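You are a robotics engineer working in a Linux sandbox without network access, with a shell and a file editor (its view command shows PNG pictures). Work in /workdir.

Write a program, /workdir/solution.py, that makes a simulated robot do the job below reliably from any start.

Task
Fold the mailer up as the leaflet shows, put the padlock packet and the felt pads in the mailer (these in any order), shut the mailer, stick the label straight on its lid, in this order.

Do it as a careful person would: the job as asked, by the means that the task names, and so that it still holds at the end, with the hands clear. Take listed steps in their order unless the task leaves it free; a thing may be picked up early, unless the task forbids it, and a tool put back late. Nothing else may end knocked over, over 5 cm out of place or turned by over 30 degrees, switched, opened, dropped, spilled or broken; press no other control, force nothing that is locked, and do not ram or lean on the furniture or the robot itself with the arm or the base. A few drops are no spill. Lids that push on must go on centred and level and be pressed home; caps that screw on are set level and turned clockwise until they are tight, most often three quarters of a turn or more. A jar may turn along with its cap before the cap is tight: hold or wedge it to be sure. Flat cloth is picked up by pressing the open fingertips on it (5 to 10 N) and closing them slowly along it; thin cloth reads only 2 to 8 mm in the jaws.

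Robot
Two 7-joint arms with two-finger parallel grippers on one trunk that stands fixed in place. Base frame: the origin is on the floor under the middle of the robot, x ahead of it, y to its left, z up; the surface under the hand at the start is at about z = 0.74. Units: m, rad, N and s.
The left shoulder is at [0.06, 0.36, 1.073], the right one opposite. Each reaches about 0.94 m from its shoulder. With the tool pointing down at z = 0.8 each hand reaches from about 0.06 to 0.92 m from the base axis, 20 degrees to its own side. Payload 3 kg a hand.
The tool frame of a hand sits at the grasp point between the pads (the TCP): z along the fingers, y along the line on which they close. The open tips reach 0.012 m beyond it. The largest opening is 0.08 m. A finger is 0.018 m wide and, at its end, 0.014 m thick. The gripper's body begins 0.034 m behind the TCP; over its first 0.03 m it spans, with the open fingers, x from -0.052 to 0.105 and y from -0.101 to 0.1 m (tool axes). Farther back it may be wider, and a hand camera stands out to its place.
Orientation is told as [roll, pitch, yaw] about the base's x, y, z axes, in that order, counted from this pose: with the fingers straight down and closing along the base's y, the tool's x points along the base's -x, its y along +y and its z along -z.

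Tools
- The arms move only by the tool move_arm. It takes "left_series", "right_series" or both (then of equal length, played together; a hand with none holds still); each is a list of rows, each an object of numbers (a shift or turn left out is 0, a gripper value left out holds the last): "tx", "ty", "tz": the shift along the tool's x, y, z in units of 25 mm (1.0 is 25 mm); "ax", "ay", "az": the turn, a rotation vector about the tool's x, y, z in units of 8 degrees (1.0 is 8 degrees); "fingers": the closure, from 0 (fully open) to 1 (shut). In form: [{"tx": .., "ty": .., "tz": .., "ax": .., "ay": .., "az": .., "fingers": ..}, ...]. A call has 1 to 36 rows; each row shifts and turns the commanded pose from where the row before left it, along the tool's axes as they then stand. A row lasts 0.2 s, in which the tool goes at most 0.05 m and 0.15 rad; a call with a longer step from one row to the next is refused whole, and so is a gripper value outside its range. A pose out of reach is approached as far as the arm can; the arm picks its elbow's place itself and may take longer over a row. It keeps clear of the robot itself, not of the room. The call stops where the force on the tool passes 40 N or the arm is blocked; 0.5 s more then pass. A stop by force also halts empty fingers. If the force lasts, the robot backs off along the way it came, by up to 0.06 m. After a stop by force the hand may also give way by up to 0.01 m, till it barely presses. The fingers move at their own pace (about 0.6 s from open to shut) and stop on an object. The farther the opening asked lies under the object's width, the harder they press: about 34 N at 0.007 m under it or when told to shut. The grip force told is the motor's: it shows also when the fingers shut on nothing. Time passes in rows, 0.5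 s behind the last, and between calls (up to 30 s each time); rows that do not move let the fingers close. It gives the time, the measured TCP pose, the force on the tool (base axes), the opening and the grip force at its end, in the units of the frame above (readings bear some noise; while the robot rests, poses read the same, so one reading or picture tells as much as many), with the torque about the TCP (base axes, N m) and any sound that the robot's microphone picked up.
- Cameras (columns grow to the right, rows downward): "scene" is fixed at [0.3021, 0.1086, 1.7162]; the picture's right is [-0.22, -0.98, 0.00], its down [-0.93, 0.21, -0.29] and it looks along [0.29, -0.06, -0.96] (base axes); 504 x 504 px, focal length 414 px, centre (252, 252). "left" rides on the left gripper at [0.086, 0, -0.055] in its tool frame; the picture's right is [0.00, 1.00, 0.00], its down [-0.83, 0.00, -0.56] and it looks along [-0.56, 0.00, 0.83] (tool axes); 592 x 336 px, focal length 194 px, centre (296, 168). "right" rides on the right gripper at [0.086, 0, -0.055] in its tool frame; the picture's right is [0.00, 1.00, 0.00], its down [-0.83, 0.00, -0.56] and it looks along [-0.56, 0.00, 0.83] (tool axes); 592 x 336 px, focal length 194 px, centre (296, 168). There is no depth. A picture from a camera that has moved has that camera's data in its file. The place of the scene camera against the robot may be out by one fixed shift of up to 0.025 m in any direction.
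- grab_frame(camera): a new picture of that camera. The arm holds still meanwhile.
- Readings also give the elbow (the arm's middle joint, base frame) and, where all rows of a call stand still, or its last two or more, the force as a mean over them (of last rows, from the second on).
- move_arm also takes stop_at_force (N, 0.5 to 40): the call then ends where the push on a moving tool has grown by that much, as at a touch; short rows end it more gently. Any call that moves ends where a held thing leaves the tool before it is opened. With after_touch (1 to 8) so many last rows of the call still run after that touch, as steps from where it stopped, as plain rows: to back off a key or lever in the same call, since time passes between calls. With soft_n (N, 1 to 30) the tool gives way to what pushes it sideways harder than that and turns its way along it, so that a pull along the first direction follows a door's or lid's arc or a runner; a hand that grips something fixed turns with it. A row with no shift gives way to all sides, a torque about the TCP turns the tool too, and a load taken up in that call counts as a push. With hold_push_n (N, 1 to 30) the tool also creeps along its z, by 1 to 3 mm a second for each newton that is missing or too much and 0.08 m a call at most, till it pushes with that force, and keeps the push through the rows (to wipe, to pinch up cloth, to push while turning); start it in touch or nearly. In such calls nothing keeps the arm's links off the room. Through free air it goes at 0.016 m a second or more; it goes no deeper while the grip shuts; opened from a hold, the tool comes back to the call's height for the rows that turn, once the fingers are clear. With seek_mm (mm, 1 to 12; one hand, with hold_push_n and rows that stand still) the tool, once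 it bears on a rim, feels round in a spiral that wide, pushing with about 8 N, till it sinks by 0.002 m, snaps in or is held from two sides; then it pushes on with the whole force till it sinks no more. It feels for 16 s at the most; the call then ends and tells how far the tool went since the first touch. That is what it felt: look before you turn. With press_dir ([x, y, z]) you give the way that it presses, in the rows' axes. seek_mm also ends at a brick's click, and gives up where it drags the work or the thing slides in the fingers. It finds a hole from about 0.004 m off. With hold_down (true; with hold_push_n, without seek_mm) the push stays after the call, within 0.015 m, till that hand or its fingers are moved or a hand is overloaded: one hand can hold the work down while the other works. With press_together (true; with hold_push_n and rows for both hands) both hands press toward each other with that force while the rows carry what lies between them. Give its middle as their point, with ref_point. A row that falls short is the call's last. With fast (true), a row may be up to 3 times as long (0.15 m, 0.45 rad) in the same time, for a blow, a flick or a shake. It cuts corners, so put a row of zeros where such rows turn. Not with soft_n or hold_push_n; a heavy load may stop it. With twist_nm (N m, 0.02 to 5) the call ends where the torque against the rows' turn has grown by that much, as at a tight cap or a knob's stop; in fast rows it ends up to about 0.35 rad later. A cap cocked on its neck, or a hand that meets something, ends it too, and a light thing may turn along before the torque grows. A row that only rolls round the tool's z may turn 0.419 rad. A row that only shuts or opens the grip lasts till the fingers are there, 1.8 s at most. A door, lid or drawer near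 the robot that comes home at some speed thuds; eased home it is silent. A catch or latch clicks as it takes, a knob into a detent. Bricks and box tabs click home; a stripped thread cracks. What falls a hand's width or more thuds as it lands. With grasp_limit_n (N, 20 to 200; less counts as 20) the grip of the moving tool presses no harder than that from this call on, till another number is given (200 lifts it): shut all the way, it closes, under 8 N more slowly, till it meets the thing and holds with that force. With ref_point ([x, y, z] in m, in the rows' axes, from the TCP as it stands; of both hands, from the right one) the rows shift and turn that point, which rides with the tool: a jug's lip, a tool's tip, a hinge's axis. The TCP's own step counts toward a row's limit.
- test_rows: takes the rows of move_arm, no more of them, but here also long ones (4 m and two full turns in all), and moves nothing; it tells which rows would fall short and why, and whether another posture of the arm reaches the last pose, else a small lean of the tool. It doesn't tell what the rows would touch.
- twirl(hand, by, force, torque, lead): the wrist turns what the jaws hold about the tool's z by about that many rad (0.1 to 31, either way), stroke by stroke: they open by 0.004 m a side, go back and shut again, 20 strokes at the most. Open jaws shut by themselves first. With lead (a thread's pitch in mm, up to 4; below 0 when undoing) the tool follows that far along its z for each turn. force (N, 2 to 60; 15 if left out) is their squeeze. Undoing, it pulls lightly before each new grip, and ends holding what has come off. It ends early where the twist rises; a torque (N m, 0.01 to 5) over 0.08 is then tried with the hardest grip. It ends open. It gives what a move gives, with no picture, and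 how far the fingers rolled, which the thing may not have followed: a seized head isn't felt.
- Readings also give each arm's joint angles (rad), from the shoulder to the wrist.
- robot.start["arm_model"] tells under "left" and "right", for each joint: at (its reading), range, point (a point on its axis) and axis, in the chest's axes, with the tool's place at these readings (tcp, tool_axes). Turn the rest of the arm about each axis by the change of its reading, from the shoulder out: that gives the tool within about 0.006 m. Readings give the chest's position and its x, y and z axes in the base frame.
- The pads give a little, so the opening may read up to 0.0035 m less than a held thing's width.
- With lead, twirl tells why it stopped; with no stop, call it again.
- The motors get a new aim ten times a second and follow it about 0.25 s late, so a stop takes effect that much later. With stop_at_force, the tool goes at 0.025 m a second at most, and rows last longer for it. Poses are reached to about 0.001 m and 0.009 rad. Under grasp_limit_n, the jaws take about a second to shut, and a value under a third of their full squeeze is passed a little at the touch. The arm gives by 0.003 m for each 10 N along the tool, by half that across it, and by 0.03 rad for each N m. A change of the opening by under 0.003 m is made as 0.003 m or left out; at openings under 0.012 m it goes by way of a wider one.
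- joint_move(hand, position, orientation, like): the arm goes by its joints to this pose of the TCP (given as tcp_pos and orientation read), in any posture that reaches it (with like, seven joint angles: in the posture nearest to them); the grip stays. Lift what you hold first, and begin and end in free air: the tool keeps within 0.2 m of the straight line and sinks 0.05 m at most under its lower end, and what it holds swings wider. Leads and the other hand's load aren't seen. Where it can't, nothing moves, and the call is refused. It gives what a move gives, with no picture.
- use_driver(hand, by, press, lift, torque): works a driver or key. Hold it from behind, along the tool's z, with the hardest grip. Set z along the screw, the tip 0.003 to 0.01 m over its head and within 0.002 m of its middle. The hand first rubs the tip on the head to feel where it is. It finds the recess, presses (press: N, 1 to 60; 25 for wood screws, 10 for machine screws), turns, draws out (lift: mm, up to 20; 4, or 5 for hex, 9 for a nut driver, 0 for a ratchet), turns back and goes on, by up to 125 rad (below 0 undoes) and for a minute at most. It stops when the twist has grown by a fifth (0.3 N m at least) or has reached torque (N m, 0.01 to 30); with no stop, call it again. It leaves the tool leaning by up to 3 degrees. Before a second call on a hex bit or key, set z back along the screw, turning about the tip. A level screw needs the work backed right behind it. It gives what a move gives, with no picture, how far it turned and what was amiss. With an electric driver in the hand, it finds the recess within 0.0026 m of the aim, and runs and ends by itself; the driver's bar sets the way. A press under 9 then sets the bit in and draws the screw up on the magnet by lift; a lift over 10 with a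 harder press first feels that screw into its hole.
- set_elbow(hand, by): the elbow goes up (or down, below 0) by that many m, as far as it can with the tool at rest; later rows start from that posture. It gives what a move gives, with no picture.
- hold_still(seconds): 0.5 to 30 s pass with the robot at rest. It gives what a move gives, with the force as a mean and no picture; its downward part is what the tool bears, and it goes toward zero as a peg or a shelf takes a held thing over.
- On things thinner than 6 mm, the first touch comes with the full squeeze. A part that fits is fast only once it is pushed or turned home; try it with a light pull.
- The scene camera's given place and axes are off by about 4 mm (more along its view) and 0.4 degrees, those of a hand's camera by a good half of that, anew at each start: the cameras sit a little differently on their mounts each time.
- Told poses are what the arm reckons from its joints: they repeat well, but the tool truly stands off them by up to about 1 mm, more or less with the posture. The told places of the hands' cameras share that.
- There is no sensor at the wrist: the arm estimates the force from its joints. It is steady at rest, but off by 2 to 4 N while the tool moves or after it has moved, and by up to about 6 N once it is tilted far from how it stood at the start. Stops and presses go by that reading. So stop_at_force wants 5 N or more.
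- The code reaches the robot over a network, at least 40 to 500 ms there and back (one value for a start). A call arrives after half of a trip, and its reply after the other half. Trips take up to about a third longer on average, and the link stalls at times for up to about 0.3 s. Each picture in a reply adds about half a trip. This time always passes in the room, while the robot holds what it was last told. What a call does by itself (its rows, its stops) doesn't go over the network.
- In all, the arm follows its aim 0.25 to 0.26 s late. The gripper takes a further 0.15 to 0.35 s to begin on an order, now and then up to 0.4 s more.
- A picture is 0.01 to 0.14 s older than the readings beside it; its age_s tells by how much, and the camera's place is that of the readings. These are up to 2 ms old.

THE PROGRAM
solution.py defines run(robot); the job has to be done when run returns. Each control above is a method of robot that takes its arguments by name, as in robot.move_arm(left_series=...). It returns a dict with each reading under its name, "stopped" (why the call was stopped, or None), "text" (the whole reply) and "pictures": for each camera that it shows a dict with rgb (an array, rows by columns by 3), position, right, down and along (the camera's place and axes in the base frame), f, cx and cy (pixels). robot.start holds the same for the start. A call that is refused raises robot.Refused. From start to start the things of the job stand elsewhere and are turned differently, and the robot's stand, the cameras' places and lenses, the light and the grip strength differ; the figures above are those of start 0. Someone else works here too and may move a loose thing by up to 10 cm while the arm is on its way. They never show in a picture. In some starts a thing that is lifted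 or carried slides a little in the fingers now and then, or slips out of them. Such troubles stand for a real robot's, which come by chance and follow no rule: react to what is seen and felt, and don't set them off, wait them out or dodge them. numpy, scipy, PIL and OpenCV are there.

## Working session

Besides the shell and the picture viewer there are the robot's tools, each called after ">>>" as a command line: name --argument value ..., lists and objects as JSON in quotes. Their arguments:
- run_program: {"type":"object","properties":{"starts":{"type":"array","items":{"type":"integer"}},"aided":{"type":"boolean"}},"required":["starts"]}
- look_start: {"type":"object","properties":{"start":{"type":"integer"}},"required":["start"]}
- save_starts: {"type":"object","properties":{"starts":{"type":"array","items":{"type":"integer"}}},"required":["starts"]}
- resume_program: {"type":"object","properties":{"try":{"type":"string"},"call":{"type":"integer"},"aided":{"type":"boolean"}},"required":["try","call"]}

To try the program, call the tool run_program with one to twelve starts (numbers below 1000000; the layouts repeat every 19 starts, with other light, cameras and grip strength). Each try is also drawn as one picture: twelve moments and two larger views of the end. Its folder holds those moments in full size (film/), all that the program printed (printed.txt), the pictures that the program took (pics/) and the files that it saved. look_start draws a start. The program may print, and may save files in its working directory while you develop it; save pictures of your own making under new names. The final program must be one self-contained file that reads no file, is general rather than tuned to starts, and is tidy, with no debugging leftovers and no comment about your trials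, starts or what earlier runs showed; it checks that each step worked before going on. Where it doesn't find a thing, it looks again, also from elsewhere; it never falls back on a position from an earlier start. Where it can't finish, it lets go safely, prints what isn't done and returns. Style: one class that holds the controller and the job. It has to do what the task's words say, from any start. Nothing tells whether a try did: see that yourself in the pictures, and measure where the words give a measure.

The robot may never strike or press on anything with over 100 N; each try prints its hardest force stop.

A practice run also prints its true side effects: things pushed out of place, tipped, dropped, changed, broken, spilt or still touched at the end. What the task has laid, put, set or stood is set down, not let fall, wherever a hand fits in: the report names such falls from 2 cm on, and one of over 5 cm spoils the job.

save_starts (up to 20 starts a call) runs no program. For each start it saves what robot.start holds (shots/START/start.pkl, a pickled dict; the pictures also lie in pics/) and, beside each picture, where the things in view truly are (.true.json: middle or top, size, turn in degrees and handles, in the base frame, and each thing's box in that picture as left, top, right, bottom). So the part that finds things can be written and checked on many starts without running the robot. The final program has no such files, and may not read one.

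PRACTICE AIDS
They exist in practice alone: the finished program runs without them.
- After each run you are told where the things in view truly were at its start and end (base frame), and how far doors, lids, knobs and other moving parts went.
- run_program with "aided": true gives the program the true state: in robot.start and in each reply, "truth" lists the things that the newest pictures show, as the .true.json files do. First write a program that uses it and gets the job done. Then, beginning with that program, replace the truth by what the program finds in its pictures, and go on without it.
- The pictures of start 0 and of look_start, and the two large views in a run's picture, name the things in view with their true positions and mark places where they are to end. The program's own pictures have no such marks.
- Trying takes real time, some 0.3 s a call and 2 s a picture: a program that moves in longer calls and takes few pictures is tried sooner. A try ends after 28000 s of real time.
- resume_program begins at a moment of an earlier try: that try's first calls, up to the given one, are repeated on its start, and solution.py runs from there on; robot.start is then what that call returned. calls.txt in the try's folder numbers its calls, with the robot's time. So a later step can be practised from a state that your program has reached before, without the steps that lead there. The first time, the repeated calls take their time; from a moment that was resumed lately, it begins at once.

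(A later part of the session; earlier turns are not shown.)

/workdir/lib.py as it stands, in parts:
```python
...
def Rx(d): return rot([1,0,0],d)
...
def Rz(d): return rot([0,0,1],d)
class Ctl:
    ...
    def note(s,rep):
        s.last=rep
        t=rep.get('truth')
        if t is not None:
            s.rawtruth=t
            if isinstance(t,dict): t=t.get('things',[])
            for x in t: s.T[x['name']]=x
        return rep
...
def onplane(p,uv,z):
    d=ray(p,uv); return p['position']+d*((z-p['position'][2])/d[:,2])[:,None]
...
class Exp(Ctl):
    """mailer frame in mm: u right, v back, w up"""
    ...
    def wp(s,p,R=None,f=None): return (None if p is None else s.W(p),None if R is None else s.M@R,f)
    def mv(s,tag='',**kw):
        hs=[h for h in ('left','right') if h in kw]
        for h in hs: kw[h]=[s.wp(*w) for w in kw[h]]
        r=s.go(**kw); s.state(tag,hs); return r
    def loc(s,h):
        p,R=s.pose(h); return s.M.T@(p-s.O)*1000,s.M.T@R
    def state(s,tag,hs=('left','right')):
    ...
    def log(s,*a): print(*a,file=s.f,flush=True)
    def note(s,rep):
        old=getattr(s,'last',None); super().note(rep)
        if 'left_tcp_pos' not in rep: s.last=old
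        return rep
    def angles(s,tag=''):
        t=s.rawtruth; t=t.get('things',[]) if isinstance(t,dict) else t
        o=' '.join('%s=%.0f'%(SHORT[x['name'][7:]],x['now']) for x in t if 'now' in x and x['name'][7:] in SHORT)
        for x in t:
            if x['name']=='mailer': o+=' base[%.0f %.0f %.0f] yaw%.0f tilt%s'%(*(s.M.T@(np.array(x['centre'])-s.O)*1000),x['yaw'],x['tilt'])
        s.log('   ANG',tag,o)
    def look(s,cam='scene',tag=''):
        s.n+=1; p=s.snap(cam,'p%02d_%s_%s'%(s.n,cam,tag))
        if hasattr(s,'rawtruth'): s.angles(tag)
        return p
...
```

```bash
cd /workdir; ./show 3 0.8
```

```text
/workdir/runs/008_start14/
  6.2 above    L[-0.0 50.2 22.6] e[-0.0 0.2 0.6|0] F[0.9 -0.3 2.6] g80.0 R[30.6 -140.1 19.1] e[0.6 -0.1 -0.9|0] F[0.1 0.4 3.0] g0.0
  8.1 hold     L[0.2 50.9 17.8] e[0.2 0.9 5.8|0] F[-1.9 -2.8 12.0] g79.6 R[30.1 -135.7 13.1] e[0.1 -0.7 -0.1|0] F[1.9 0.2 2.0] g0.0
   ANG  BW=0 FW=-0 rFE=-0 lBE=0 rBE=0 LID=-0 lOW=0 rOW=0 lFE=-0 lWG=-0 rWG=0 base[0 0 1] yaw-91 tilt0
 10.2 edge     R[30.5 -131.5 13.2] e[0.5 -0.5 0.0|0] F[1.9 -0.5 2.0] g0.0
 10.2          L[0.2 50.9 17.8] e[0.2 0.9 5.8|0] F[-2.3 -3.3 12.6] g79.6
 11.8 edge     R[30.7 -129.6 13.5] e[0.7 -0.6 0.3|0] F[1.4 -4.3 1.7] g0.0
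 11.8          L[0.5 51.6 17.6] e[0.5 1.6 5.6|1] F[-1.7 -0.8 11.4] g80.0
 13.3 edge     R[30.8 -129.1 13.5] e[0.8 -2.1 0.3|0] F[2.1 -6.3 1.9] g0.0
 13.3          L[0.6 52.0 17.6] e[0.6 2.0 5.6|1] F[-0.7 0.3 10.9] g80.0
   ANG  BW=0 FW=-0 rFE=0 lBE=0 rBE=0 LID=-0 lOW=0 rOW=0 lFE=0 lWG=-0 rWG=0 base[-0 2 2] yaw-91 tilt0
 15.6 a        R[31.2 -128.7 18.4] e[1.2 -2.1 -1.4|0] F[1.2 -5.7 -1.1] g0.0
   ANG  BW=1 FW=1 rFE=0 lBE=0 rBE=0 LID=-0 lOW=0 rOW=0 lFE=0 lWG=0 rWG=0 base[1 2 3] yaw-91 tilt1
 17.9 a        R[31.4 -126.4 33.2] e[1.4 -3.2 -1.4|0] F[3.4 -7.1 -0.1] g0.0
   ANG  BW=5 FW=4 rFE=0 rBE=0 lBE=0 LID=0 rOW=0 lOW=0 lFE=-0 lWG=0 rWG=0 base[1 3 7] yaw-91 tilt5
 20.0 a        R[31.4 -115.4 56.0] e[1.4 -6.8 -1.5|1] F[1.1 -16.6 1.8] g0.0
   ANG  BW=9 FW=14 rFE=0 rBE=0 lBE=0 LID=0 rOW=1 lOW=1 lFE=-0 rWT=-0 lWT=-0 base[-0 9 10] yaw-91 tilt9
   ANG  BW=9 FW=14 rFE=0 rBE=0 lBE=0 LID=0 rOW=1 lOW=1 lFE=-0 rWT=-0 lWT=-0 base[-0 9 10] yaw-91 tilt9
   ANG  BW=9 FW=14 rFE=0 rBE=0 lBE=0 LID=0 rOW=1 lOW=1 lFE=-0 rWT=-0 lWT=-0 base[-0 9 10] yaw-91 tilt9
41.72405457496643
```

View /workdir/v/a.png

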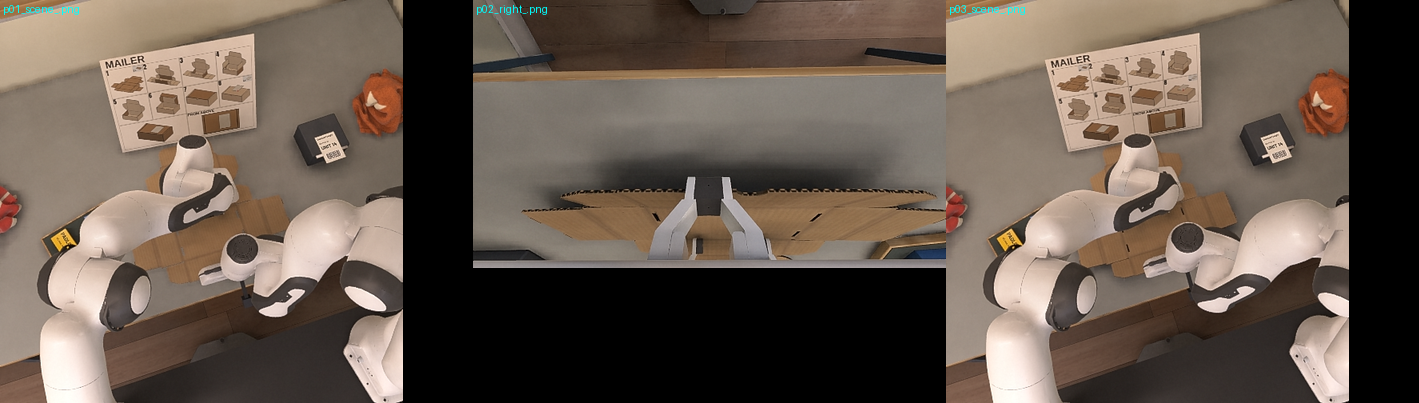

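```bash
cd /workdir; cat > solution.py <<'E'
import sys,time; sys.path.insert(0,'/workdir')
from lib import *
def run(robot):
    t0=time.time()
    c=Exp(robot); c.O=np.array([0.485,-0.03,0.74]); c.M=Rz(-91.3)
    RL=Rx(-28)@Rz(-179)@D
    c.mv('above',left=[([-150,50,200],Rz(-90)@D,0),([0,0,60],RL,0),([0,0,22],RL)],right=[([80,-150,200],D,1),([30,-150,60],D,1),([30,-140,20],D,1)])
    c.mv('hold',left=[([0,0,10],RL)],right=[([30,-135,13.2],D)],step=0.003,hold=2); c.angles()
    c.mv('edge',right=[([30,-127,13.2],D)],step=0.002,hold=2); c.state('',['left'])
    c.look()
    def Q(a,pre):
        t=np.radians(a)
        if a<=90:
            r=62.7-pre; drop=np.interp(a,[0,30,70],[0,0,8])
            return np.array([30,-59-r*np.cos(t)-1.5*np.sin(t),1.5+r*np.sin(t)-0.7*np.cos(t)-drop])
        r=54.7
        return np.array([30,-59-r*np.cos(t)-1.5*np.sin(t),1.5+r*np.sin(t)-1.5*np.cos(t)])
    def arc(a):
        R=Rx(np.interp(a,[20,90],[0,30]))@D
        pre=np.interp(a,[0,20,50],[3.7,3.7,0])
        return (Q(a,pre)-R@[-9,0,12.4],R)
    c.mv('a20',right=[arc(a) for a in range(5,21,5)],hold=2); c.angles()
    c.mv('a45',right=[arc(a) for a in range(25,46,5)],hold=2); c.angles()
    c.mv('a60',right=[arc(a) for a in range(50,61,5)],hold=2); c.angles()
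    c.mv('a90',right=[arc(a) for a in range(70,91,10)],hold=2); c.angles()
    c.look()
    p,R=arc(90)
    c.mv('back',right=[(p+[0,-30,-10],R),(p+[0,-60,-20],R)],hold=2); c.angles()
    c.note(robot.hold_still(seconds=3)); c.angles()
    c.mv('a120',right=[arc(a) for a in (80,90,100,110,120)],hold=2); c.angles()
    c.mv('back',right=[arc(100),arc(90),(p+[0,-30,-10],R),(p+[0,-60,-20],R)],hold=2); c.angles()
    c.mv('a150',right=[arc(a) for a in (80,90,100,110,120,130,140,150)],hold=2); c.angles()
    c.mv('back',right=[arc(130),arc(110),arc(90),(p+[0,-30,-10],R),(p+[0,-60,-20],R)],hold=2); c.angles()
    c.note(robot.hold_still(seconds=5)); c.angles()
    c.note(robot.hold_still(seconds=10)); c.angles()
    c.look('right');c.look()
    c.log(time.time()-t0)
E
```

```text
(no output)
```

>>> run_program --starts '[14]' --aided true

```text
start 14: the program ran to its end; ended at 50 s after 19 calls; force stops 0; side effects: order is still touched; picture: runs/009_start14/film.png
truly, at the start (base frame, m): mailer middle [0.485, -0.03, 0.741], turned -91.0 degrees; padlock packet middle [0.571, 0.37, 0.765], turned -161.0 degrees; mailer inside top [0.489, -0.03, 0.743], turned -91.0 degrees; felt pads middle [0.598, 0.274, 0.763], turned -170.0 degrees; address label middle [0.606, -0.434, 0.815], turned -88.0 degrees; mailer left inner wall middle [0.49, 0.169, 0.741], turned to 0.0 degrees (shut 90.0, open 0.0); mailer left wall top middle [0.489, 0.135, 0.741], turned to 0.0 degrees (shut 90.0, open 0.0); order board middle [0.585, 0.322, 0.747], turned -165.0 degrees; mailer left outer wall middle [0.488, 0.1, 0.741], turned to -0.0 degrees (shut 90.0, open 0.0); mailer left back ear middle [0.577, 0.089, 0.741], turned to 0.0 degrees (shut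 90.0, open 0.0); mailer right lid wing middle [0.662, -0.145, 0.741], turned to 0.0 degrees (shut 90.0, open 0.0); mailer right back ear middle [0.571, -0.153, 0.741], turned to 0.0 degrees (shut 90.0, open 0.0); mailer right wall top middle [0.481, -0.195, 0.741], turned to 0.0 degrees (shut 90.0, open 0.0); mailer right inner wall middle [0.48, -0.229, 0.741], turned to 0.0 degrees (shut 90.0, open 0.0); mailer left front ear middle [0.399, 0.093, 0.741], turned to -0.0 degrees (shut 90.0, open 0.0); mailer left lid wing middle [0.668, 0.076, 0.741], turned to 0.0 degrees (shut 90.0, open 0.0)
truly, at the end (base frame, m): mailer middle [0.487, -0.031, 0.741], turned -91.0 degrees; padlock packet middle [0.571, 0.37, 0.765], turned -161.0 degrees; mailer inside top [0.491, -0.031, 0.743], turned -91.0 degrees; felt pads middle [0.598, 0.274, 0.763], turned -170.0 degrees; address label middle [0.606, -0.434, 0.815], turned -88.0 degrees; mailer front wall middle [0.397, -0.029, 0.742], turned to 0.6 degrees (shut 90.0, open 0.0); mailer back wall middle [0.578, -0.033, 0.741], turned to 0.0 degrees (shut 90.0, open 0.0); mailer right front ear middle [0.396, -0.15, 0.742], turned to 0.0 degrees (shut 90.0, open 0.0); mailer right outer wall middle [0.485, -0.161, 0.741], turned to 0.0 degrees (shut 90.0, open 0.0); mailer left outer wall middle [0.49, 0.099, 0.742], turned to 0.1 degrees (shut 90.0, open 0.0); mailer right back ear middle [0.574, -0.154, 0.742], turned to 0.0 degrees (shut 90.0, open 0.0); mailer left back ear middle [0.579, 0.089, 0.742], turned to 0.0 degrees (shut 90.0, open 0.0); mailer left front ear middle [0.4, 0.092, 0.742], turned to 0.0 degrees (shut 90.0, open 0.0); mailer right wall top middle [0.484, -0.196, 0.742], turned to -0.0 degrees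 (shut 90.0, open 0.0); mailer left wall top middle [0.49, 0.134, 0.742], turned to -0.0 degrees (shut 90.0, open 0.0); mailer lid middle [0.667, -0.034, 0.741], turned to -0.0 degrees (shut 90.0, open 0.0)
truly, parts that move: mailer left inner wall turns from 90 (shut) to 0 (open) degrees: 0 at the start, 0 to 0 on the way, 0 at the end; mailer left wall top turns from 90 (shut) to 0 (open) degrees: 0 at the start, 0 to 0 on the way, -0 at the end; mailer left outer wall turns from 90 (shut) to 0 (open) degrees: -0 at the start, -0 to 0.1 on the way, 0.1 at the end; mailer left back ear turns from 90 (shut) to 0 (open) degrees: 0 at the start, 0 to 0 on the way, 0 at the end; mailer right lid wing turns from 90 (shut) to 0 (open) degrees: 0 at the start, 0 to 0 on the way, 0 at the end; mailer right back ear turns from 90 (shut) to 0 (open) degrees: 0 at the start, 0 to 0 on the way, 0 at the end; mailer right wall top turns from 90 (shut) to 0 (open) degrees: 0 at the start, 0 to 0 on the way, -0 at the end; mailer right inner wall turns from 90 (shut) to 0 (open) degrees: 0 at the start, 0 to 0 on the way, -0 at the end
```

```bash
cd /workdir; ./show 4 0.7
```

```text
/workdir/runs/009_start14/
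  6.2 above    L[0.1 -0.2 23.1] e[0.1 -0.2 1.1|0] F[1.1 -0.3 2.5] g80.0 R[30.5 -140.2 19.3] e[0.5 -0.2 -0.7|0] F[-0.0 0.3 2.8] g0.0
  8.3 hold     L[0.8 0.8 17.9] e[0.8 0.8 7.9|1] F[-1.3 -4.2 17.3] g79.6 R[30.8 -135.1 12.5] e[0.8 -0.1 -0.7|0] F[0.6 -0.3 2.1] g0.0
   ANG  FW=0 BW=0 rFE=0 rOW=0 lOW=0 rBE=0 lBE=0 lFE=0 rWT=-0 lWT=0 LID=0 base[0 0 1] yaw-91 tilt0
 10.4 edge     R[30.8 -128.8 13.1] e[0.8 -1.8 -0.1|0] F[2.2 -5.8 3.2] g0.0
 10.4          L[1.1 2.0 17.8] e[1.1 2.0 7.8|1] F[0.1 -0.1 15.4] g79.8
   ANG  FW=0 BW=0 rFE=0 rOW=0 lOW=0 rBE=0 lBE=0 lFE=0 rWT=-0 lWT=0 LID=0 base[1 2 1] yaw-91 tilt0
 12.7 a20      R[30.3 -124.1 32.9] e[0.3 -0.2 -0.5|0] F[1.5 -1.3 0.6] g0.0
   ANG  FW=1 BW=0 rFE=0 rOW=0 lOW=0 rBE=0 lBE=0 lFE=0 rWT=-0 lWT=0 LID=-0 base[1 2 1] yaw-91 tilt0
 14.8 a45      R[30.7 -115.3 52.4] e[0.7 -0.2 -0.0|0] F[1.6 -0.1 -0.5] g0.0
   ANG  FW=1 BW=0 rFE=0 rOW=0 lOW=0 rBE=0 lBE=0 lFE=0 rWT=-0 lWT=0 LID=-0 base[1 2 1] yaw-91 tilt0
 16.5 a60      R[30.9 -103.8 58.5] e[0.9 0.1 -0.1|0] F[2.1 -0.5 -1.2] g0.0
   ANG  FW=1 BW=0 rFE=0 rOW=0 lOW=0 rBE=0 lBE=0 lFE=0 rWT=-0 lWT=0 LID=-0 base[1 2 1] yaw-91 tilt0
 18.2 a90      R[30.1 -74.7 62.3] e[0.1 -0.2 -0.1|0] F[0.5 3.0 0.2] g0.0
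   ANG  FW=1 BW=0 rFE=0 rOW=0 lOW=0 rBE=0 lBE=0 lFE=0 rWT=-0 lWT=0 LID=-0 base[1 2 1] yaw-91 tilt0
   ANG  FW=1 BW=0 rFE=0 rOW=0 lOW=0 rBE=0 lBE=0 lFE=0 rWT=-0 lWT=0 LID=-0 base[1 2 1] yaw-91 tilt0
 20.1 back     R[31.2 -134.7 41.4] e[1.2 -0.2 -1.0|0] F[-1.0 1.6 2.0] g0.0
   ANG  FW=1 BW=0 rFE=0 rOW=0 lOW=0 rBE=0 lBE=0 lFE=0 rWT=-0 lWT=0 LID=-0 base[1 2 1] yaw-91 tilt0
   ANG  FW=1 BW=0 rFE=0 rOW=0 lOW=0 rBE=0 lBE=0 lFE=0 rWT=-0 lWT=0 LID=-0 base[1 2 1] yaw-91 tilt0
 26.1 a120     R[30.4 -46.6 55.1] e[0.4 0.3 -0.8|0] F[2.0 -1.3 0.7] g0.0
   ANG  FW=1 BW=0 rFE=0 rOW=0 lOW=0 rBE=0 lBE=0 lFE=0 rWT=-0 lWT=0 LID=-0 base[1 2 1] yaw-91 tilt0
 27.9 back     R[30.9 -134.2 41.7] e[0.9 0.3 -0.7|0] F[1.4 0.2 2.8] g0.0
   ANG  FW=1 BW=0 rFE=0 rOW=0 lOW=0 rBE=0 lBE=0 lFE=0 rWT=-0 lWT=0 LID=-0 base[1 2 1] yaw-91 tilt0
 30.8 a150     R[28.9 -28.5 41.6] e[-1.1 -2.1 5.2|2] F[2.0 -7.6 16.2] g0.0
   ANG  FW=1 BW=0 rOW=0 rFE=0 lOW=0 rWT=-0 rBE=0 lBE=0 lFE=0 lWT=0 rIW=-0 base[1 2 1] yaw-91 tilt0
 32.9 back     R[30.9 -134.6 41.0] e[0.9 -0.1 -1.4|0] F[1.7 2.8 1.3] g0.0
   ANG  FW=1 BW=0 rFE=0 rOW=0 lOW=0 rBE=0 lBE=0 lFE=0 rWT=-0 lWT=0 LID=-0 base[1 2 1] yaw-91 tilt0
   ANG  FW=1 BW=0 rFE=0 rOW=0 lOW=0 rBE=0 lBE=0 lFE=0 rWT=-0 lWT=0 LID=-0 base[1 2 1] yaw-91 tilt0
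   ANG  FW=1 BW=0 rFE=0 rOW=0 lOW=0 rBE=0 lBE=0 lFE=0 rWT=-0 lWT=-0 LID=-0 base[1 2 1] yaw-91 tilt0
   ANG  FW=1 BW=0 rFE=0 rOW=0 lOW=0 rBE=0 lBE=0 lFE=0 rWT=-0 lWT=-0 LID=-0 base[1 2 1] yaw-91 tilt0
   ANG  FW=1 BW=0 rFE=0 rOW=0 lOW=0 rBE=0 lBE=0 lFE=0 rWT=-0 lWT=-0 LID=-0 base[1 2 1] yaw-91 tilt0
104.87536716461182
```

View /workdir/v/a.png

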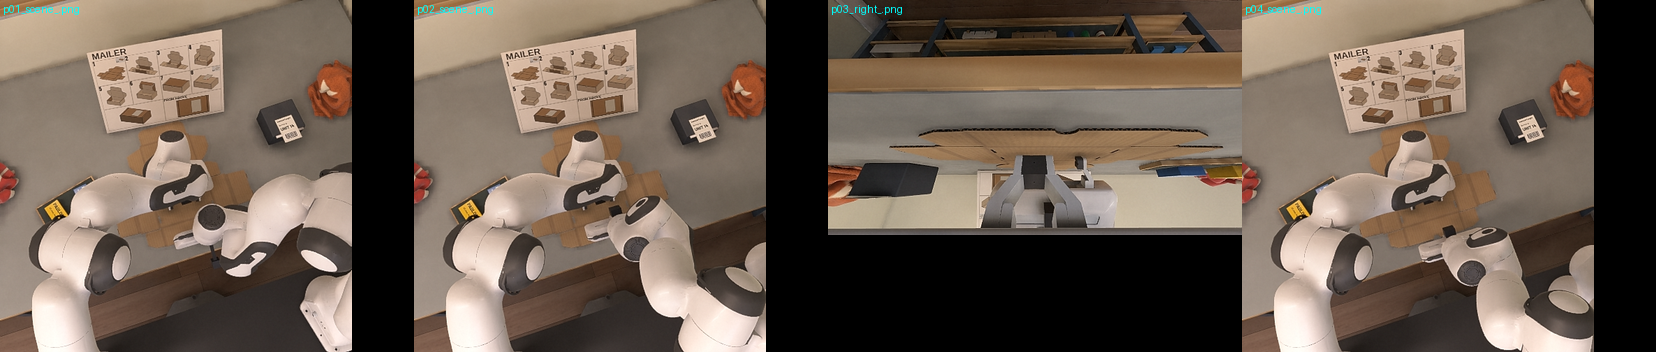

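```bash
cd /workdir; cat runs/009_start14/calls.txt | head -6; cat > solution.py <<'E'
import sys,time; sys.path.insert(0,'/workdir')
from lib import *
def run(robot):
    t0=time.time()
    c=Exp(robot); c.O=np.array([0.485,-0.03,0.74]); c.M=Rz(-91.3)
    RL=Rx(-28)@Rz(-179)@D
    c.cmd['left']=c.wp([0,0,10],RL)[:2]; c.cmd['right']=c.wp([30,-135,13.2],D)[:2]
    c.mv('edge',left=[([0,-2,7],RL),([0,-4,7],RL)],right=[([30,-132,12.6],D),([30,-125,12.6],D)],step=0.002,hold=2); c.angles()
    def Q(a,pre):
        t=np.radians(a)
        if a<=90:
            r=62.7-pre; drop=np.interp(a,[0,30,70],[0,0,8])
            return np.array([30,-59-r*np.cos(t)-1.5*np.sin(t),1.5+r*np.sin(t)-1.3*np.cos(t)-drop])
        r=54.7
        return np.array([30,-59-r*np.cos(t)-1.5*np.sin(t),1.5+r*np.sin(t)-1.5*np.cos(t)])
    def arc(a):
        R=Rx(np.interp(a,[30,90],[0,30]))@D
        pre=np.interp(a,[0,30,60],[5.7,5.7,0])
        return (Q(a,pre)-R@[-9,0,12.4],R)
    for a in (2,4,6,10,15,20,30,45):
        c.mv('a%d'%a,right=[arc(a)],step=0.003,hold=2); c.angles()
        if a==4 and c.T['mailer front wall']['now']<0.8: return
    c.mv('a60',right=[arc(a) for a in range(50,61,5)],hold=2); c.angles()
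    c.mv('a90',right=[arc(a) for a in range(70,91,10)],hold=2); c.angles()
    if c.T['mailer front wall']['now']<20: return
    p,R=arc(90)
    c.mv('back',right=[(p+[0,-30,-10],R),(p+[0,-60,-20],R)],hold=2); c.angles()
    c.note(robot.hold_still(seconds=3)); c.angles()
    c.mv('a120',right=[arc(a) for a in (80,90,100,110,120)],hold=2); c.angles()
    c.mv('back',right=[arc(100),arc(90),(p+[0,-30,-10],R),(p+[0,-60,-20],R)],hold=2); c.angles()
    c.mv('a135',right=[arc(a) for a in (80,90,100,110,120,135)],hold=2); c.angles()
    c.mv('back',right=[arc(110),arc(90),(p+[0,-30,-10],R),(p+[0,-60,-20],R)],hold=2); c.angles()
    c.note(robot.hold_still(seconds=5)); c.angles()
    c.note(robot.hold_still(seconds=10)); c.angles()
    c.look('right');c.look()
    c.log(time.time()-t0)
E
sed -i "s/if 'now' in x and x\['name'\]\[7:\] in SHORT)/if 'now' in x and x['name'][7:] in SHORT and abs(x['now'])>0.5)/" lib.py
```

```text
1 6.2 s move_arm
2 8.3 s move_arm
3 10.4 s move_arm
4 10.6 s grab_frame
5 12.7 s move_arm
6 14.8 s move_arm
```

>>> resume_program --try "009_start14" --call 2 --aided true

```text
start 14: the program ran to its end; ended at 13 s after 3 calls; force stops 1, the hardest at 40 N; side effects: order is still touched; picture: runs/010_start14/film.png
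truly, at the start (base frame, m): mailer middle [0.485, -0.03, 0.741], turned -91.0 degrees; padlock packet middle [0.571, 0.37, 0.765], turned -161.0 degrees; mailer inside top [0.489, -0.03, 0.743], turned -91.0 degrees; felt pads middle [0.598, 0.274, 0.763], turned -170.0 degrees; address label middle [0.606, -0.434, 0.815], turned -88.0 degrees; mailer left inner wall middle [0.49, 0.169, 0.741], turned to 0.0 degrees (shut 90.0, open 0.0); mailer left wall top middle [0.489, 0.135, 0.741], turned to 0.0 degrees (shut 90.0, open 0.0); order board middle [0.585, 0.322, 0.747], turned -165.0 degrees; mailer left outer wall middle [0.488, 0.1, 0.741], turned to -0.0 degrees (shut 90.0, open 0.0); mailer left back ear middle [0.577, 0.089, 0.741], turned to 0.0 degrees (shut 90.0, open 0.0); mailer right lid wing middle [0.662, -0.145, 0.741], turned to 0.0 degrees (shut 90.0, open 0.0); mailer right back ear middle [0.571, -0.153, 0.741], turned to 0.0 degrees (shut 90.0, open 0.0); mailer right wall top middle [0.481, -0.195, 0.741], turned to 0.0 degrees (shut 90.0, open 0.0); mailer right inner wall middle [0.48, -0.229, 0.741], turned to 0.0 degrees (shut 90.0, open 0.0); mailer left front ear middle [0.399, 0.093, 0.741], turned to -0.0 degrees (shut 90.0, open 0.0); mailer left lid wing middle [0.668, 0.076, 0.741], turned to 0.0 degrees (shut 90.0, open 0.0)
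truly, at the end (base frame, m): mailer middle [0.491, -0.031, 0.741], turned -91.0 degrees; padlock packet middle [0.571, 0.37, 0.765], turned -161.0 degrees; mailer inside top [0.495, -0.031, 0.743], turned -91.0 degrees; felt pads middle [0.598, 0.274, 0.763], turned -170.0 degrees; address label middle [0.606, -0.434, 0.815], turned -88.0 degrees; mailer front wall middle [0.401, -0.029, 0.742], turned to 0.6 degrees (shut 90.0, open 0.0); mailer back wall middle [0.582, -0.032, 0.741], turned to -0.0 degrees (shut 90.0, open 0.0); mailer right front ear middle [0.4, -0.15, 0.742], turned to 0.0 degrees (shut 90.0, open 0.0); mailer right outer wall middle [0.489, -0.161, 0.742], turned to 0.0 degrees (shut 90.0, open 0.0); mailer left outer wall middle [0.493, 0.099, 0.742], turned to 0.0 degrees (shut 90.0, open 0.0); mailer left front ear middle [0.404, 0.092, 0.742], turned to 0.0 degrees (shut 90.0, open 0.0); mailer right back ear middle [0.578, -0.153, 0.742], turned to 0.0 degrees (shut 90.0, open 0.0); mailer left back ear middle [0.582, 0.089, 0.742], turned to 0.0 degrees (shut 90.0, open 0.0); mailer right wall top middle [0.488, -0.195, 0.742], turned to -0.0 degrees (shut 90.0, open 0.0); mailer left wall top middle [0.494, 0.134, 0.742], turned to 0.0 degrees (shut 90.0, open 0.0); mailer lid middle [0.67, -0.034, 0.742], turned to 0.0 degrees (shut 90.0, open 0.0)
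truly, parts that move: mailer left inner wall turns from 90 (shut) to 0 (open) degrees: 0 at the start, 0 to 0 on the way, 0 at the end; mailer left wall top turns from 90 (shut) to 0 (open) degrees: 0 at the start, 0 to 0 on the way, 0 at the end; mailer left outer wall turns from 90 (shut) to 0 (open) degrees: -0 at the start, -0 to -0 on the way, 0 at the end; mailer left back ear turns from 90 (shut) to 0 (open) degrees: 0 at the start, 0 to 0 on the way, 0 at the end; mailer right lid wing turns from 90 (shut) to 0 (open) degrees: 0 at the start, 0 to 0 on the way, 0 at the end; mailer right back ear turns from 90 (shut) to 0 (open) degrees: 0 at the start, 0 to 0 on the way, 0 at the end; mailer right wall top turns from 90 (shut) to 0 (open) degrees: 0 at the start, 0 to 0 on the way, -0 at the end; mailer right inner wall turns from 90 (shut) to 0 (open) degrees: 0 at the start, 0 to 0 on the way, 0 at the end
```

```bash
cd /workdir; ./show 4 0.7
```

```text
/workdir/runs/010_start14/
  9.6 edge     L[0.7 0.8 18.1] e[0.0 0.0 0.0|0] F[-0.4 0.3 3.4] g80.0 R[30.7 -132.8 12.4] e[0.0 0.0 0.0|0] F[1.1 -0.1 1.3] g9.6 STOP row 4 (right hand): the force on the tool passed its limit at 40 N (the reading
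   ANG   base[0 0 1] yaw-91 tilt0
 11.3 a2       R[30.4 -124.7 14.5] e[0.4 0.3 -0.1|0] F[3.2 -0.3 0.7] g0.0
   ANG  FW=1 base[-0 6 1] yaw-91 tilt0
 12.6 a4       R[30.3 -124.6 16.6] e[0.3 0.3 0.0|0] F[2.1 -1.9 -0.8] g0.0
   ANG  FW=1 base[1 6 1] yaw-91 tilt0
```

```bash
cd /workdir; python3 - <<'E'
s=open('solution.py').read()
a=s.index("    c.mv('edge'"); b=s.index("    def Q")
s=s[:a]+"""    c.mv('hold',left=[([0,-4,7],RL)],step=0.002,hold=2)
    c.mv('edge',right=[([30,-125,13.2],D)],step=0.002,hold=2); c.angles(); c.state('',['left'])
"""+s[b:]
s=s.replace("1.3*np.cos(t)","0.7*np.cos(t)")
s=s.replace("if a==4 and c.T['mailer front wall']['now']<0.8: return","if a==6 and c.T['mailer front wall']['now']<1.5: return slide(c)")
s=s.replace("if c.T['mailer front wall']['now']<20: return","if c.T['mailer front wall']['now']<20: return slide(c)")
s=s.replace("c.log(time.time()-t0)","slide(c)")
s+="""
def slide(c):
    c.mv('up',right=[([30,-160,30],D),([60,-160,15],D)],hold=2)
    c.mv('down',right=[([60,-160,12],D)],step=0.002,hold=2)
    c.mv('slide',right=[([60,-145,12],D)],step=0.002,hold=2)
    c.mv('slide',right=[([90,-145,11],D)],step=0.005,hold=2)
"""
open('solution.py','w').write(s)
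E
```

```text
(no output)
```

>>> resume_program --try "009_start14" --call 2 --aided true

```text
start 14: the program ran to its end; ended at 35 s after 16 calls; force stops 1, the hardest at 40 N; side effects: order is still touched; picture: runs/011_start14/film.png
truly, at the start (base frame, m): mailer middle [0.485, -0.03, 0.741], turned -91.0 degrees; padlock packet middle [0.571, 0.37, 0.765], turned -161.0 degrees; mailer inside top [0.489, -0.03, 0.743], turned -91.0 degrees; felt pads middle [0.598, 0.274, 0.763], turned -170.0 degrees; address label middle [0.606, -0.434, 0.815], turned -88.0 degrees; mailer left inner wall middle [0.49, 0.169, 0.741], turned to 0.0 degrees (shut 90.0, open 0.0); mailer left wall top middle [0.489, 0.135, 0.741], turned to 0.0 degrees (shut 90.0, open 0.0); order board middle [0.585, 0.322, 0.747], turned -165.0 degrees; mailer left outer wall middle [0.488, 0.1, 0.741], turned to -0.0 degrees (shut 90.0, open 0.0); mailer left back ear middle [0.577, 0.089, 0.741], turned to 0.0 degrees (shut 90.0, open 0.0); mailer right lid wing middle [0.662, -0.145, 0.741], turned to 0.0 degrees (shut 90.0, open 0.0); mailer right back ear middle [0.571, -0.153, 0.741], turned to 0.0 degrees (shut 90.0, open 0.0); mailer right wall top middle [0.481, -0.195, 0.741], turned to 0.0 degrees (shut 90.0, open 0.0); mailer right inner wall middle [0.48, -0.229, 0.741], turned to 0.0 degrees (shut 90.0, open 0.0); mailer left front ear middle [0.399, 0.093, 0.741], turned to -0.0 degrees (shut 90.0, open 0.0); mailer left lid wing middle [0.668, 0.076, 0.741], turned to 0.0 degrees (shut 90.0, open 0.0)
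truly, at the end (base frame, m): mailer middle [0.486, -0.031, 0.741], turned -91.0 degrees; padlock packet middle [0.571, 0.37, 0.765], turned -161.0 degrees; mailer inside top [0.49, -0.031, 0.743], turned -91.0 degrees; felt pads middle [0.598, 0.274, 0.763], turned -170.0 degrees; address label middle [0.606, -0.434, 0.815], turned -88.0 degrees; mailer right front ear middle [0.395, -0.15, 0.742], turned to 0.0 degrees (shut 90.0, open 0.0); mailer front wall middle [0.396, -0.029, 0.742], turned to 1.2 degrees (shut 90.0, open 0.0); mailer back wall middle [0.577, -0.032, 0.741], turned to 0.0 degrees (shut 90.0, open 0.0); mailer right outer wall middle [0.484, -0.161, 0.742], turned to 0.0 degrees (shut 90.0, open 0.0); mailer left outer wall middle [0.488, 0.099, 0.742], turned to 0.4 degrees (shut 90.0, open 0.0); mailer right back ear middle [0.573, -0.153, 0.742], turned to 0.0 degrees (shut 90.0, open 0.0); mailer left back ear middle [0.577, 0.089, 0.742], turned to 0.0 degrees (shut 90.0, open 0.0); mailer left front ear middle [0.399, 0.092, 0.742], turned to 0.0 degrees (shut 90.0, open 0.0); mailer right wall top middle [0.483, -0.196, 0.742], turned to -0.0 degrees (shut 90.0, open 0.0); mailer left wall top middle [0.489, 0.134, 0.742], turned to -0.0 degrees (shut 90.0, open 0.0); mailer lid middle [0.666, -0.034, 0.741], turned to -0.0 degrees (shut 90.0, open 0.0)
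truly, parts that move: mailer left inner wall turns from 90 (shut) to 0 (open) degrees: 0 at the start, 0 to 0 on the way, 0 at the end; mailer left wall top turns from 90 (shut) to 0 (open) degrees: 0 at the start, 0 to 0 on the way, -0 at the end; mailer left outer wall turns from 90 (shut) to 0 (open) degrees: -0 at the start, -0 to 0.5 on the way, 0.4 at the end; mailer left back ear turns from 90 (shut) to 0 (open) degrees: 0 at the start, 0 to 0 on the way, 0 at the end; mailer right lid wing turns from 90 (shut) to 0 (open) degrees: 0 at the start, 0 to 0 on the way, 0 at the end; mailer right back ear turns from 90 (shut) to 0 (open) degrees: 0 at the start, 0 to 0 on the way, 0 at the end; mailer right wall top turns from 90 (shut) to 0 (open) degrees: 0 at the start, 0 to 0 on the way, -0 at the end; mailer right inner wall turns from 90 (shut) to 0 (open) degrees: 0 at the start, 0 to 0 on the way, 0 at the end
```

```bash
cd /workdir; ./show 4 0.7
```

```text
/workdir/runs/011_start14/
 10.0 hold     L[0.8 0.6 17.8] e[0.8 4.6 10.8|1] F[-3.4 2.2 23.2] g79.6
 12.2 edge     R[31.1 -129.5 13.0] e[1.1 -4.5 -0.2|0] F[3.6 -14.2 5.9] g0.0
   ANG   base[1 1 1] yaw-91 tilt0
 12.2          L[0.9 0.9 17.8] e[0.9 4.9 10.8|1] F[-3.0 3.5 22.2] g79.6
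 13.5 a2       R[31.2 -129.5 13.7] e[1.2 -4.5 -1.5|1] F[2.3 -11.8 1.3] g0.0
   ANG  FW=1 base[1 1 1] yaw-91 tilt0
 14.8 a4       R[31.3 -129.3 15.4] e[1.3 -4.4 -1.8|0] F[3.0 -9.1 -1.6] g0.0
   ANG  FW=2 base[1 1 1] yaw-91 tilt0
 16.1 a6       R[31.5 -129.2 17.3] e[1.5 -4.4 -1.9|1] F[2.9 -9.0 -0.6] g0.0
   ANG  FW=4 base[1 1 1] yaw-91 tilt0
 17.5 a10      R[31.5 -128.8 20.9] e[1.5 -4.4 -2.2|1] F[1.6 -10.6 -4.0] g0.0
   ANG  FW=7 base[1 1 1] yaw-91 tilt0
 19.0 a15      R[31.6 -128.0 25.3] e[1.6 -4.6 -2.7|1] F[0.3 -10.7 -0.8] g0.0
   ANG  FW=11 base[1 1 1] yaw-91 tilt0
 20.5 a20      R[31.4 -126.7 30.7] e[1.4 -4.6 -2.0|1] F[1.2 -10.2 0.4] g0.0
   ANG  FW=15 base[1 1 1] yaw-91 tilt0
 22.3 a30      R[30.9 -118.0 41.0] e[0.9 0.1 -0.8|0] F[2.8 -1.9 -1.9] g0.0
   ANG  FW=1 base[1 2 1] yaw-91 tilt0
 24.2 a45      R[30.4 -112.7 51.8] e[0.4 0.2 0.4|0] F[2.1 0.7 -1.6] g0.0
   ANG  FW=1 base[1 2 1] yaw-91 tilt0
 25.9 a60      R[30.8 -103.8 59.0] e[0.8 -0.3 -0.1|0] F[2.0 -1.0 0.2] g0.0
   ANG  FW=1 base[1 2 1] yaw-91 tilt0
 27.7 a90      R[30.7 -74.4 62.2] e[0.7 0.1 -0.2|0] F[1.9 0.5 2.3] g0.0
   ANG  FW=1 base[1 1 1] yaw-91 tilt0
 30.0 up       R[60.4 -160.4 15.2] e[0.4 -0.4 0.2|0] F[0.6 0.7 1.1] g0.0
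 31.5 down     R[60.7 -159.8 12.4] e[0.7 0.2 0.4|0] F[1.7 0.8 2.5] g0.0
 32.7 slide    R[60.0 -158.2 12.2] e[0.0 0.0 0.0|0] F[1.1 1.3 1.9] g10.0 STOP row 3 (right hand): the force on the tool passed its limit at 40 N (the reading
 35.1 slide    R[90.2 -145.6 12.4] e[0.2 -0.6 1.4|0] F[-1.3 -0.3 2.1] g0.0
```

```bash
cd /workdir; python3 -c "
from lib import *
p=pickle.load(open('runs/008_start14/p02_right_.pkl','rb'))
print(onplane(p,[[50,91],[296,88],[550,85]],0.74))
p=pickle.load(open('runs/008_start14/p01_scene_.pkl','rb'))
print(onplane(p,[[10,452],[380,343],[200,463],[400,402]],0.74))
"; cat > solution.py <<'E'
import sys,time; sys.path.insert(0,'/workdir')
from lib import *
def run(robot):
    t0=time.time()
    c=Exp(robot); c.O=np.array([0.485,-0.03,0.74]); c.M=Rz(-91.3)
    RL=Rx(-28)@Rz(-179)@D
    c.cmd['left']=c.wp([0,0,10],RL)[:2]; c.cmd['right']=c.wp([30,-135,13.2],D)[:2]
    R=Rx(25)@D
    c.mv('away',right=[([30,-135,40],D),([0,-260,40],R)],hold=2)
    c.mv('drag',left=[([0,-85,13],RL)],step=0.01,hold=2); c.angles()
    c.look()
    c.O[:2]=c.T['mailer']['centre'][:2]
    c.mv('hold',left=[(c.loc('left')[0]*[1,1,0]+[0,0,9],RL)],step=0.01,hold=2); c.angles()
    def arc(a):
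        t=np.radians(a)
        R=Rx(np.interp(a,[0,90],[25,35]))@D
        r=np.interp(a,[0,40],[58,52])
        Q=np.array([-18,-59-r*np.cos(t)-1.5*np.sin(t),1.5+r*np.sin(t)-1.5*np.cos(t)])
        return (Q-R@[-9,0,12.4],R)
    p,R=arc(0)
    c.mv('under',right=[(p+[0,-20,10],R),(p+[0,-20,-3],R),(p+[0,0,-3],R)],hold=2); c.angles()
    c.look('right')
    for a in (10,20,30,45,60):
        c.mv('a%d'%a,right=[arc(a-5),arc(a)],hold=2); c.angles()
    c.mv('back',right=[arc(a) for a in (50,40,30,20,10,0)],hold=2); c.angles()
    c.mv('a90',right=[arc(a) for a in range(10,91,10)],hold=2); c.angles()
    if c.T['mailer front wall']['now']<20: return
    c.mv('back',right=[arc(a) for a in range(80,10,-10)],hold=2); c.angles()
    c.note(robot.hold_still(seconds=3)); c.angles()
    c.mv('a120',right=[arc(a) for a in range(30,121,10)],hold=2); c.angles()
    c.mv('back',right=[arc(a) for a in range(110,20,-10)],hold=2); c.angles()
    c.mv('a135',right=[arc(a) for a in range(45,136,10)],hold=2); c.angles()
    c.mv('back',right=[arc(a) for a in range(120,20,-10)],hold=2); c.angles()
    c.note(robot.hold_still(seconds=5)); c.angles()
    c.note(robot.hold_still(seconds=10)); c.angles()
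    c.look('right');c.look()
E
```

```text
[[ 0.30578251 -0.19277303  0.74      ]
 [ 0.30624033 -0.05801186  0.74      ]
 [ 0.30674867  0.07721447  0.74      ]]
[[ 0.3197549   0.61184209  0.74      ]
 [ 0.29419324 -0.22756694  0.74      ]
 [ 0.17344339  0.23162026  0.74      ]
 [ 0.15981613 -0.22112083  0.74      ]]
```

>>> resume_program --try "009_start14" --call 2 --aided true

```text
start 14: the program ran to its end; ended at 30 s after 13 calls; force stops 1, the hardest at 40 N; side effects: order is still touched; picture: runs/012_start14/film.png
truly, at the start (base frame, m): mailer middle [0.485, -0.03, 0.741], turned -91.0 degrees; padlock packet middle [0.571, 0.37, 0.765], turned -161.0 degrees; mailer inside top [0.489, -0.03, 0.743], turned -91.0 degrees; felt pads middle [0.598, 0.274, 0.763], turned -170.0 degrees; address label middle [0.606, -0.434, 0.815], turned -88.0 degrees; mailer left inner wall middle [0.49, 0.169, 0.741], turned to 0.0 degrees (shut 90.0, open 0.0); mailer left wall top middle [0.489, 0.135, 0.741], turned to 0.0 degrees (shut 90.0, open 0.0); order board middle [0.585, 0.322, 0.747], turned -165.0 degrees; mailer left outer wall middle [0.488, 0.1, 0.741], turned to -0.0 degrees (shut 90.0, open 0.0); mailer left back ear middle [0.577, 0.089, 0.741], turned to 0.0 degrees (shut 90.0, open 0.0); mailer right lid wing middle [0.662, -0.145, 0.741], turned to 0.0 degrees (shut 90.0, open 0.0); mailer right back ear middle [0.571, -0.153, 0.741], turned to 0.0 degrees (shut 90.0, open 0.0); mailer right wall top middle [0.481, -0.195, 0.741], turned to 0.0 degrees (shut 90.0, open 0.0); mailer right inner wall middle [0.48, -0.229, 0.741], turned to 0.0 degrees (shut 90.0, open 0.0); mailer left front ear middle [0.399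, 0.093, 0.741], turned to -0.0 degrees (shut 90.0, open 0.0); mailer left lid wing middle [0.668, 0.076, 0.741], turned to 0.0 degrees (shut 90.0, open 0.0)
truly, at the end (base frame, m): mailer middle [0.433, -0.034, 0.741], turned -94.0 degrees; padlock packet middle [0.571, 0.37, 0.765], turned -161.0 degrees; mailer inside top [0.437, -0.034, 0.743], turned -94.0 degrees; felt pads middle [0.598, 0.274, 0.763], turned -170.0 degrees; address label middle [0.606, -0.434, 0.815], turned -88.0 degrees; mailer front wall middle [0.345, -0.028, 0.751], turned to 18.4 degrees (shut 90.0, open 0.0); mailer left front ear middle [0.353, 0.093, 0.751], turned to 0.0 degrees (shut 90.0, open 0.0); mailer back wall middle [0.524, -0.039, 0.741], turned to -0.0 degrees (shut 90.0, open 0.0); mailer left outer wall middle [0.441, 0.096, 0.742], turned to 0.0 degrees (shut 90.0, open 0.0); mailer right outer wall middle [0.425, -0.163, 0.742], turned to 0.1 degrees (shut 90.0, open 0.0); mailer right front ear middle [0.338, -0.149, 0.751], turned to 0.0 degrees (shut 90.0, open 0.0); mailer left wall top middle [0.444, 0.131, 0.742], turned to 0.0 degrees (shut 90.0, open 0.0); mailer left back ear middle [0.53, 0.082, 0.742], turned to 0.0 degrees (shut 90.0, open 0.0); mailer right wall top middle [0.423, -0.198, 0.742], turned to 0.0 degrees (shut 90.0, open 0.0); mailer right back ear middle [0.515, -0.16, 0.742], turned to 0.1 degrees (shut 90.0, open 0.0); mailer left inner wall middle [0.446, 0.165, 0.742], turned to 0.0 degrees (shut 90.0, open 0.0)
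truly, parts that move: mailer left inner wall turns from 90 (shut) to 0 (open) degrees: 0 at the start, 0 to 0 on the way, 0 at the end; mailer left wall top turns from 90 (shut) to 0 (open) degrees: 0 at the start, 0 to 0 on the way, 0 at the end; mailer left outer wall turns from 90 (shut) to 0 (open) degrees: -0 at the start, -0 to -0 on the way, 0 at the end; mailer left back ear turns from 90 (shut) to 0 (open) degrees: 0 at the start, 0 to 0 on the way, 0 at the end; mailer right lid wing turns from 90 (shut) to 0 (open) degrees: 0 at the start, 0 to 0 on the way, 0 at the end; mailer right back ear turns from 90 (shut) to 0 (open) degrees: 0 at the start, 0 to 0.1 on the way, 0.1 at the end; mailer right wall top turns from 90 (shut) to 0 (open) degrees: 0 at the start, 0 to 0 on the way, 0 at the end; mailer right inner wall turns from 90 (shut) to 0 (open) degrees: 0 at the start, 0 to 0 on the way, 0 at the end
```

```bash
cd /workdir; ./show 4 0.7
```

```text
/workdir/runs/012_start14/
 10.9 away     R[0.8 -260.1 39.7] e[0.8 -0.1 -0.3|0] F[1.7 2.0 1.7] g0.0
 13.7 drag     L[1.3 -82.0 17.9] e[1.3 3.0 4.9|1] F[-0.7 2.1 10.7] g80.0
   ANG   base[2 -66 1] yaw-92 tilt0
   ANG   base[2 -66 1] yaw-92 tilt0
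 15.4 hold     L[-1.0 -15.7 17.7] e[0.2 0.3 8.7|0] F[-6.7 -6.7 24.8] g80.0
   ANG   base[0 0 1] yaw-92 tilt0
 17.1 under    R[-16.5 -132.6 3.6] e[0.0 0.0 0.0|0] F[2.1 1.7 1.1] g0.0 STOP row 6 (left hand): the force on the tool passed its limit at 40 N (the readings
   ANG   base[1 2 1] yaw-92 tilt0
   ANG   base[1 2 1] yaw-92 tilt0
 19.0 a10      R[-18.5 -129.2 17.2] e[-0.5 -0.7 0.2|0] F[-1.2 -0.0 -3.2] g0.0
   ANG  FW=7 BW=1 base[1 4 3] yaw-93 tilt1
 20.5 a20      R[-18.5 -126.2 25.4] e[-0.5 -1.3 -0.4|0] F[0.2 -2.9 -1.1] g0.0
   ANG  FW=13 BW=2 base[1 6 4] yaw-93 tilt2
 21.9 a30      R[-18.4 -122.2 33.3] e[-0.4 -2.4 -0.3|0] F[0.7 -4.9 -2.6] g0.0
   ANG  FW=20 BW=2 base[1 8 4] yaw-93 tilt2
 23.4 a45      R[-18.6 -111.9 43.3] e[-0.6 -1.0 -0.1|0] F[0.3 -2.8 -0.9] g0.0
   ANG  FW=32 BW=2 base[2 12 3] yaw-93 tilt2
 24.9 a60      R[-19.0 -102.1 51.8] e[-1.0 -1.6 0.2|0] F[0.9 -3.3 -0.5] g0.0
   ANG  FW=44 BW=1 base[2 14 3] yaw-94 tilt1
 27.1 back     R[-17.6 -130.7 7.2] e[0.4 -0.3 -0.2|0] F[0.0 2.3 0.4] g0.0
   ANG  FW=18 base[2 14 2] yaw-94 tilt0
 30.0 a90      R[-18.2 -75.5 58.2] e[-0.2 -0.5 -0.3|0] F[1.1 0.3 0.1] g0.0
   ANG  FW=18 base[3 14 1] yaw-94 tilt0
```

View /workdir/v/a.png

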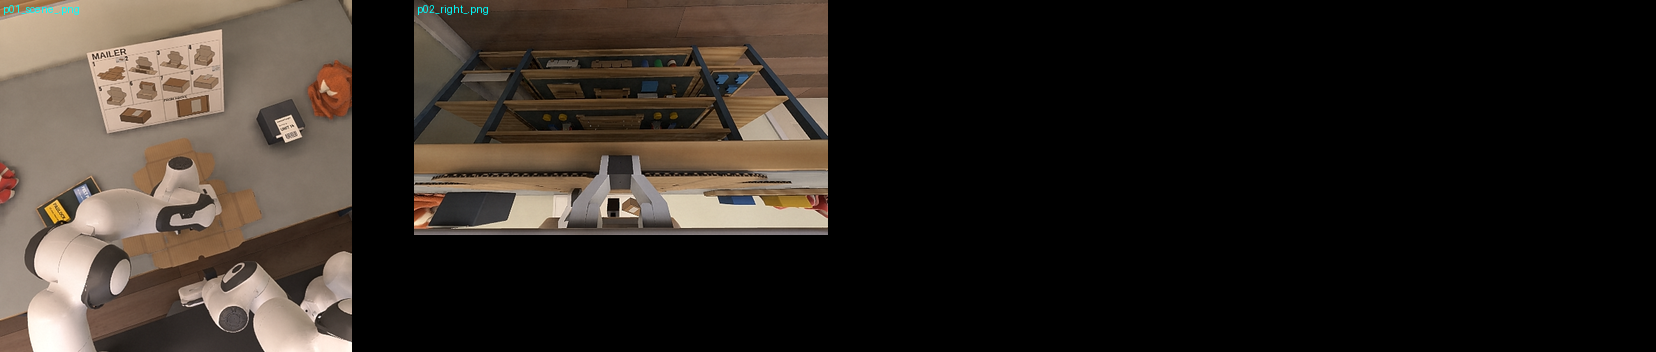

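```bash
cd /workdir; cat runs/012_start14/calls.txt | tail -4; cat > solution.py <<'E'
import sys,time; sys.path.insert(0,'/workdir')
from lib import *
def run(robot):
    c=Exp(robot); c.O=np.array([0.433,-0.034,0.74]); c.M=Rz(-94)
    RL=Rx(-28)@Rz(-179)@D
    def arc(a):
        t=np.radians(a)
        R=Rx(np.interp(a,[0,90],[25,35]))@D
        r=np.interp(a,[0,40],[58,52])
        Q=np.array([-18,-59-r*np.cos(t)-1.5*np.sin(t),1.5+r*np.sin(t)-1.5*np.cos(t)])
        return (Q-R@[-9,0,12.4],R)
    p=c.loc('left')[0]
    c.mv('pos',left=[(p+[0,0,5],RL),([-18,15,23],RL)],right=[(arc(90)[0]+[0,-80,0],arc(0)[1]),(arc(5)[0]+[0,-20,0],arc(0)[1])])
    c.mv('hold',left=[([-18,15,12.5],RL)],step=0.003); c.angles()
    c.mv('a60',right=[arc(a) for a in range(10,61,10)],hold=2); c.angles()
    c.mv('a90',right=[arc(a) for a in range(70,91,10)],hold=2); c.angles()
    if c.T['mailer front wall']['now']<25: return
    c.mv('back',right=[arc(a) for a in range(80,20,-10)]); c.angles()
    c.note(robot.hold_still(seconds=5)); c.angles()
    c.mv('a90',right=[arc(a) for a in range(40,91,10)],hold=2); c.angles()
    c.note(robot.hold_still(seconds=10)); c.state('',['right']); c.angles()
    c.mv('back',right=[arc(a) for a in range(80,20,-10)]); c.angles()
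    c.mv('a115',right=[arc(a) for a in range(35,116,10)],hold=2); c.angles()
    c.mv('back',right=[arc(a) for a in range(110,40,-10)]); c.angles()
    c.mv('a135',right=[arc(a) for a in range(55,136,10)],hold=2); c.angles()
    c.mv('back',right=[arc(a) for a in range(120,40,-10)]); c.angles()
    c.note(robot.hold_still(seconds=10)); c.angles()
    c.look('right');c.look()
E
```

```text
12 23.4 s move_arm
13 24.9 s move_arm
14 27.1 s move_arm
15 30.0 s move_arm
```

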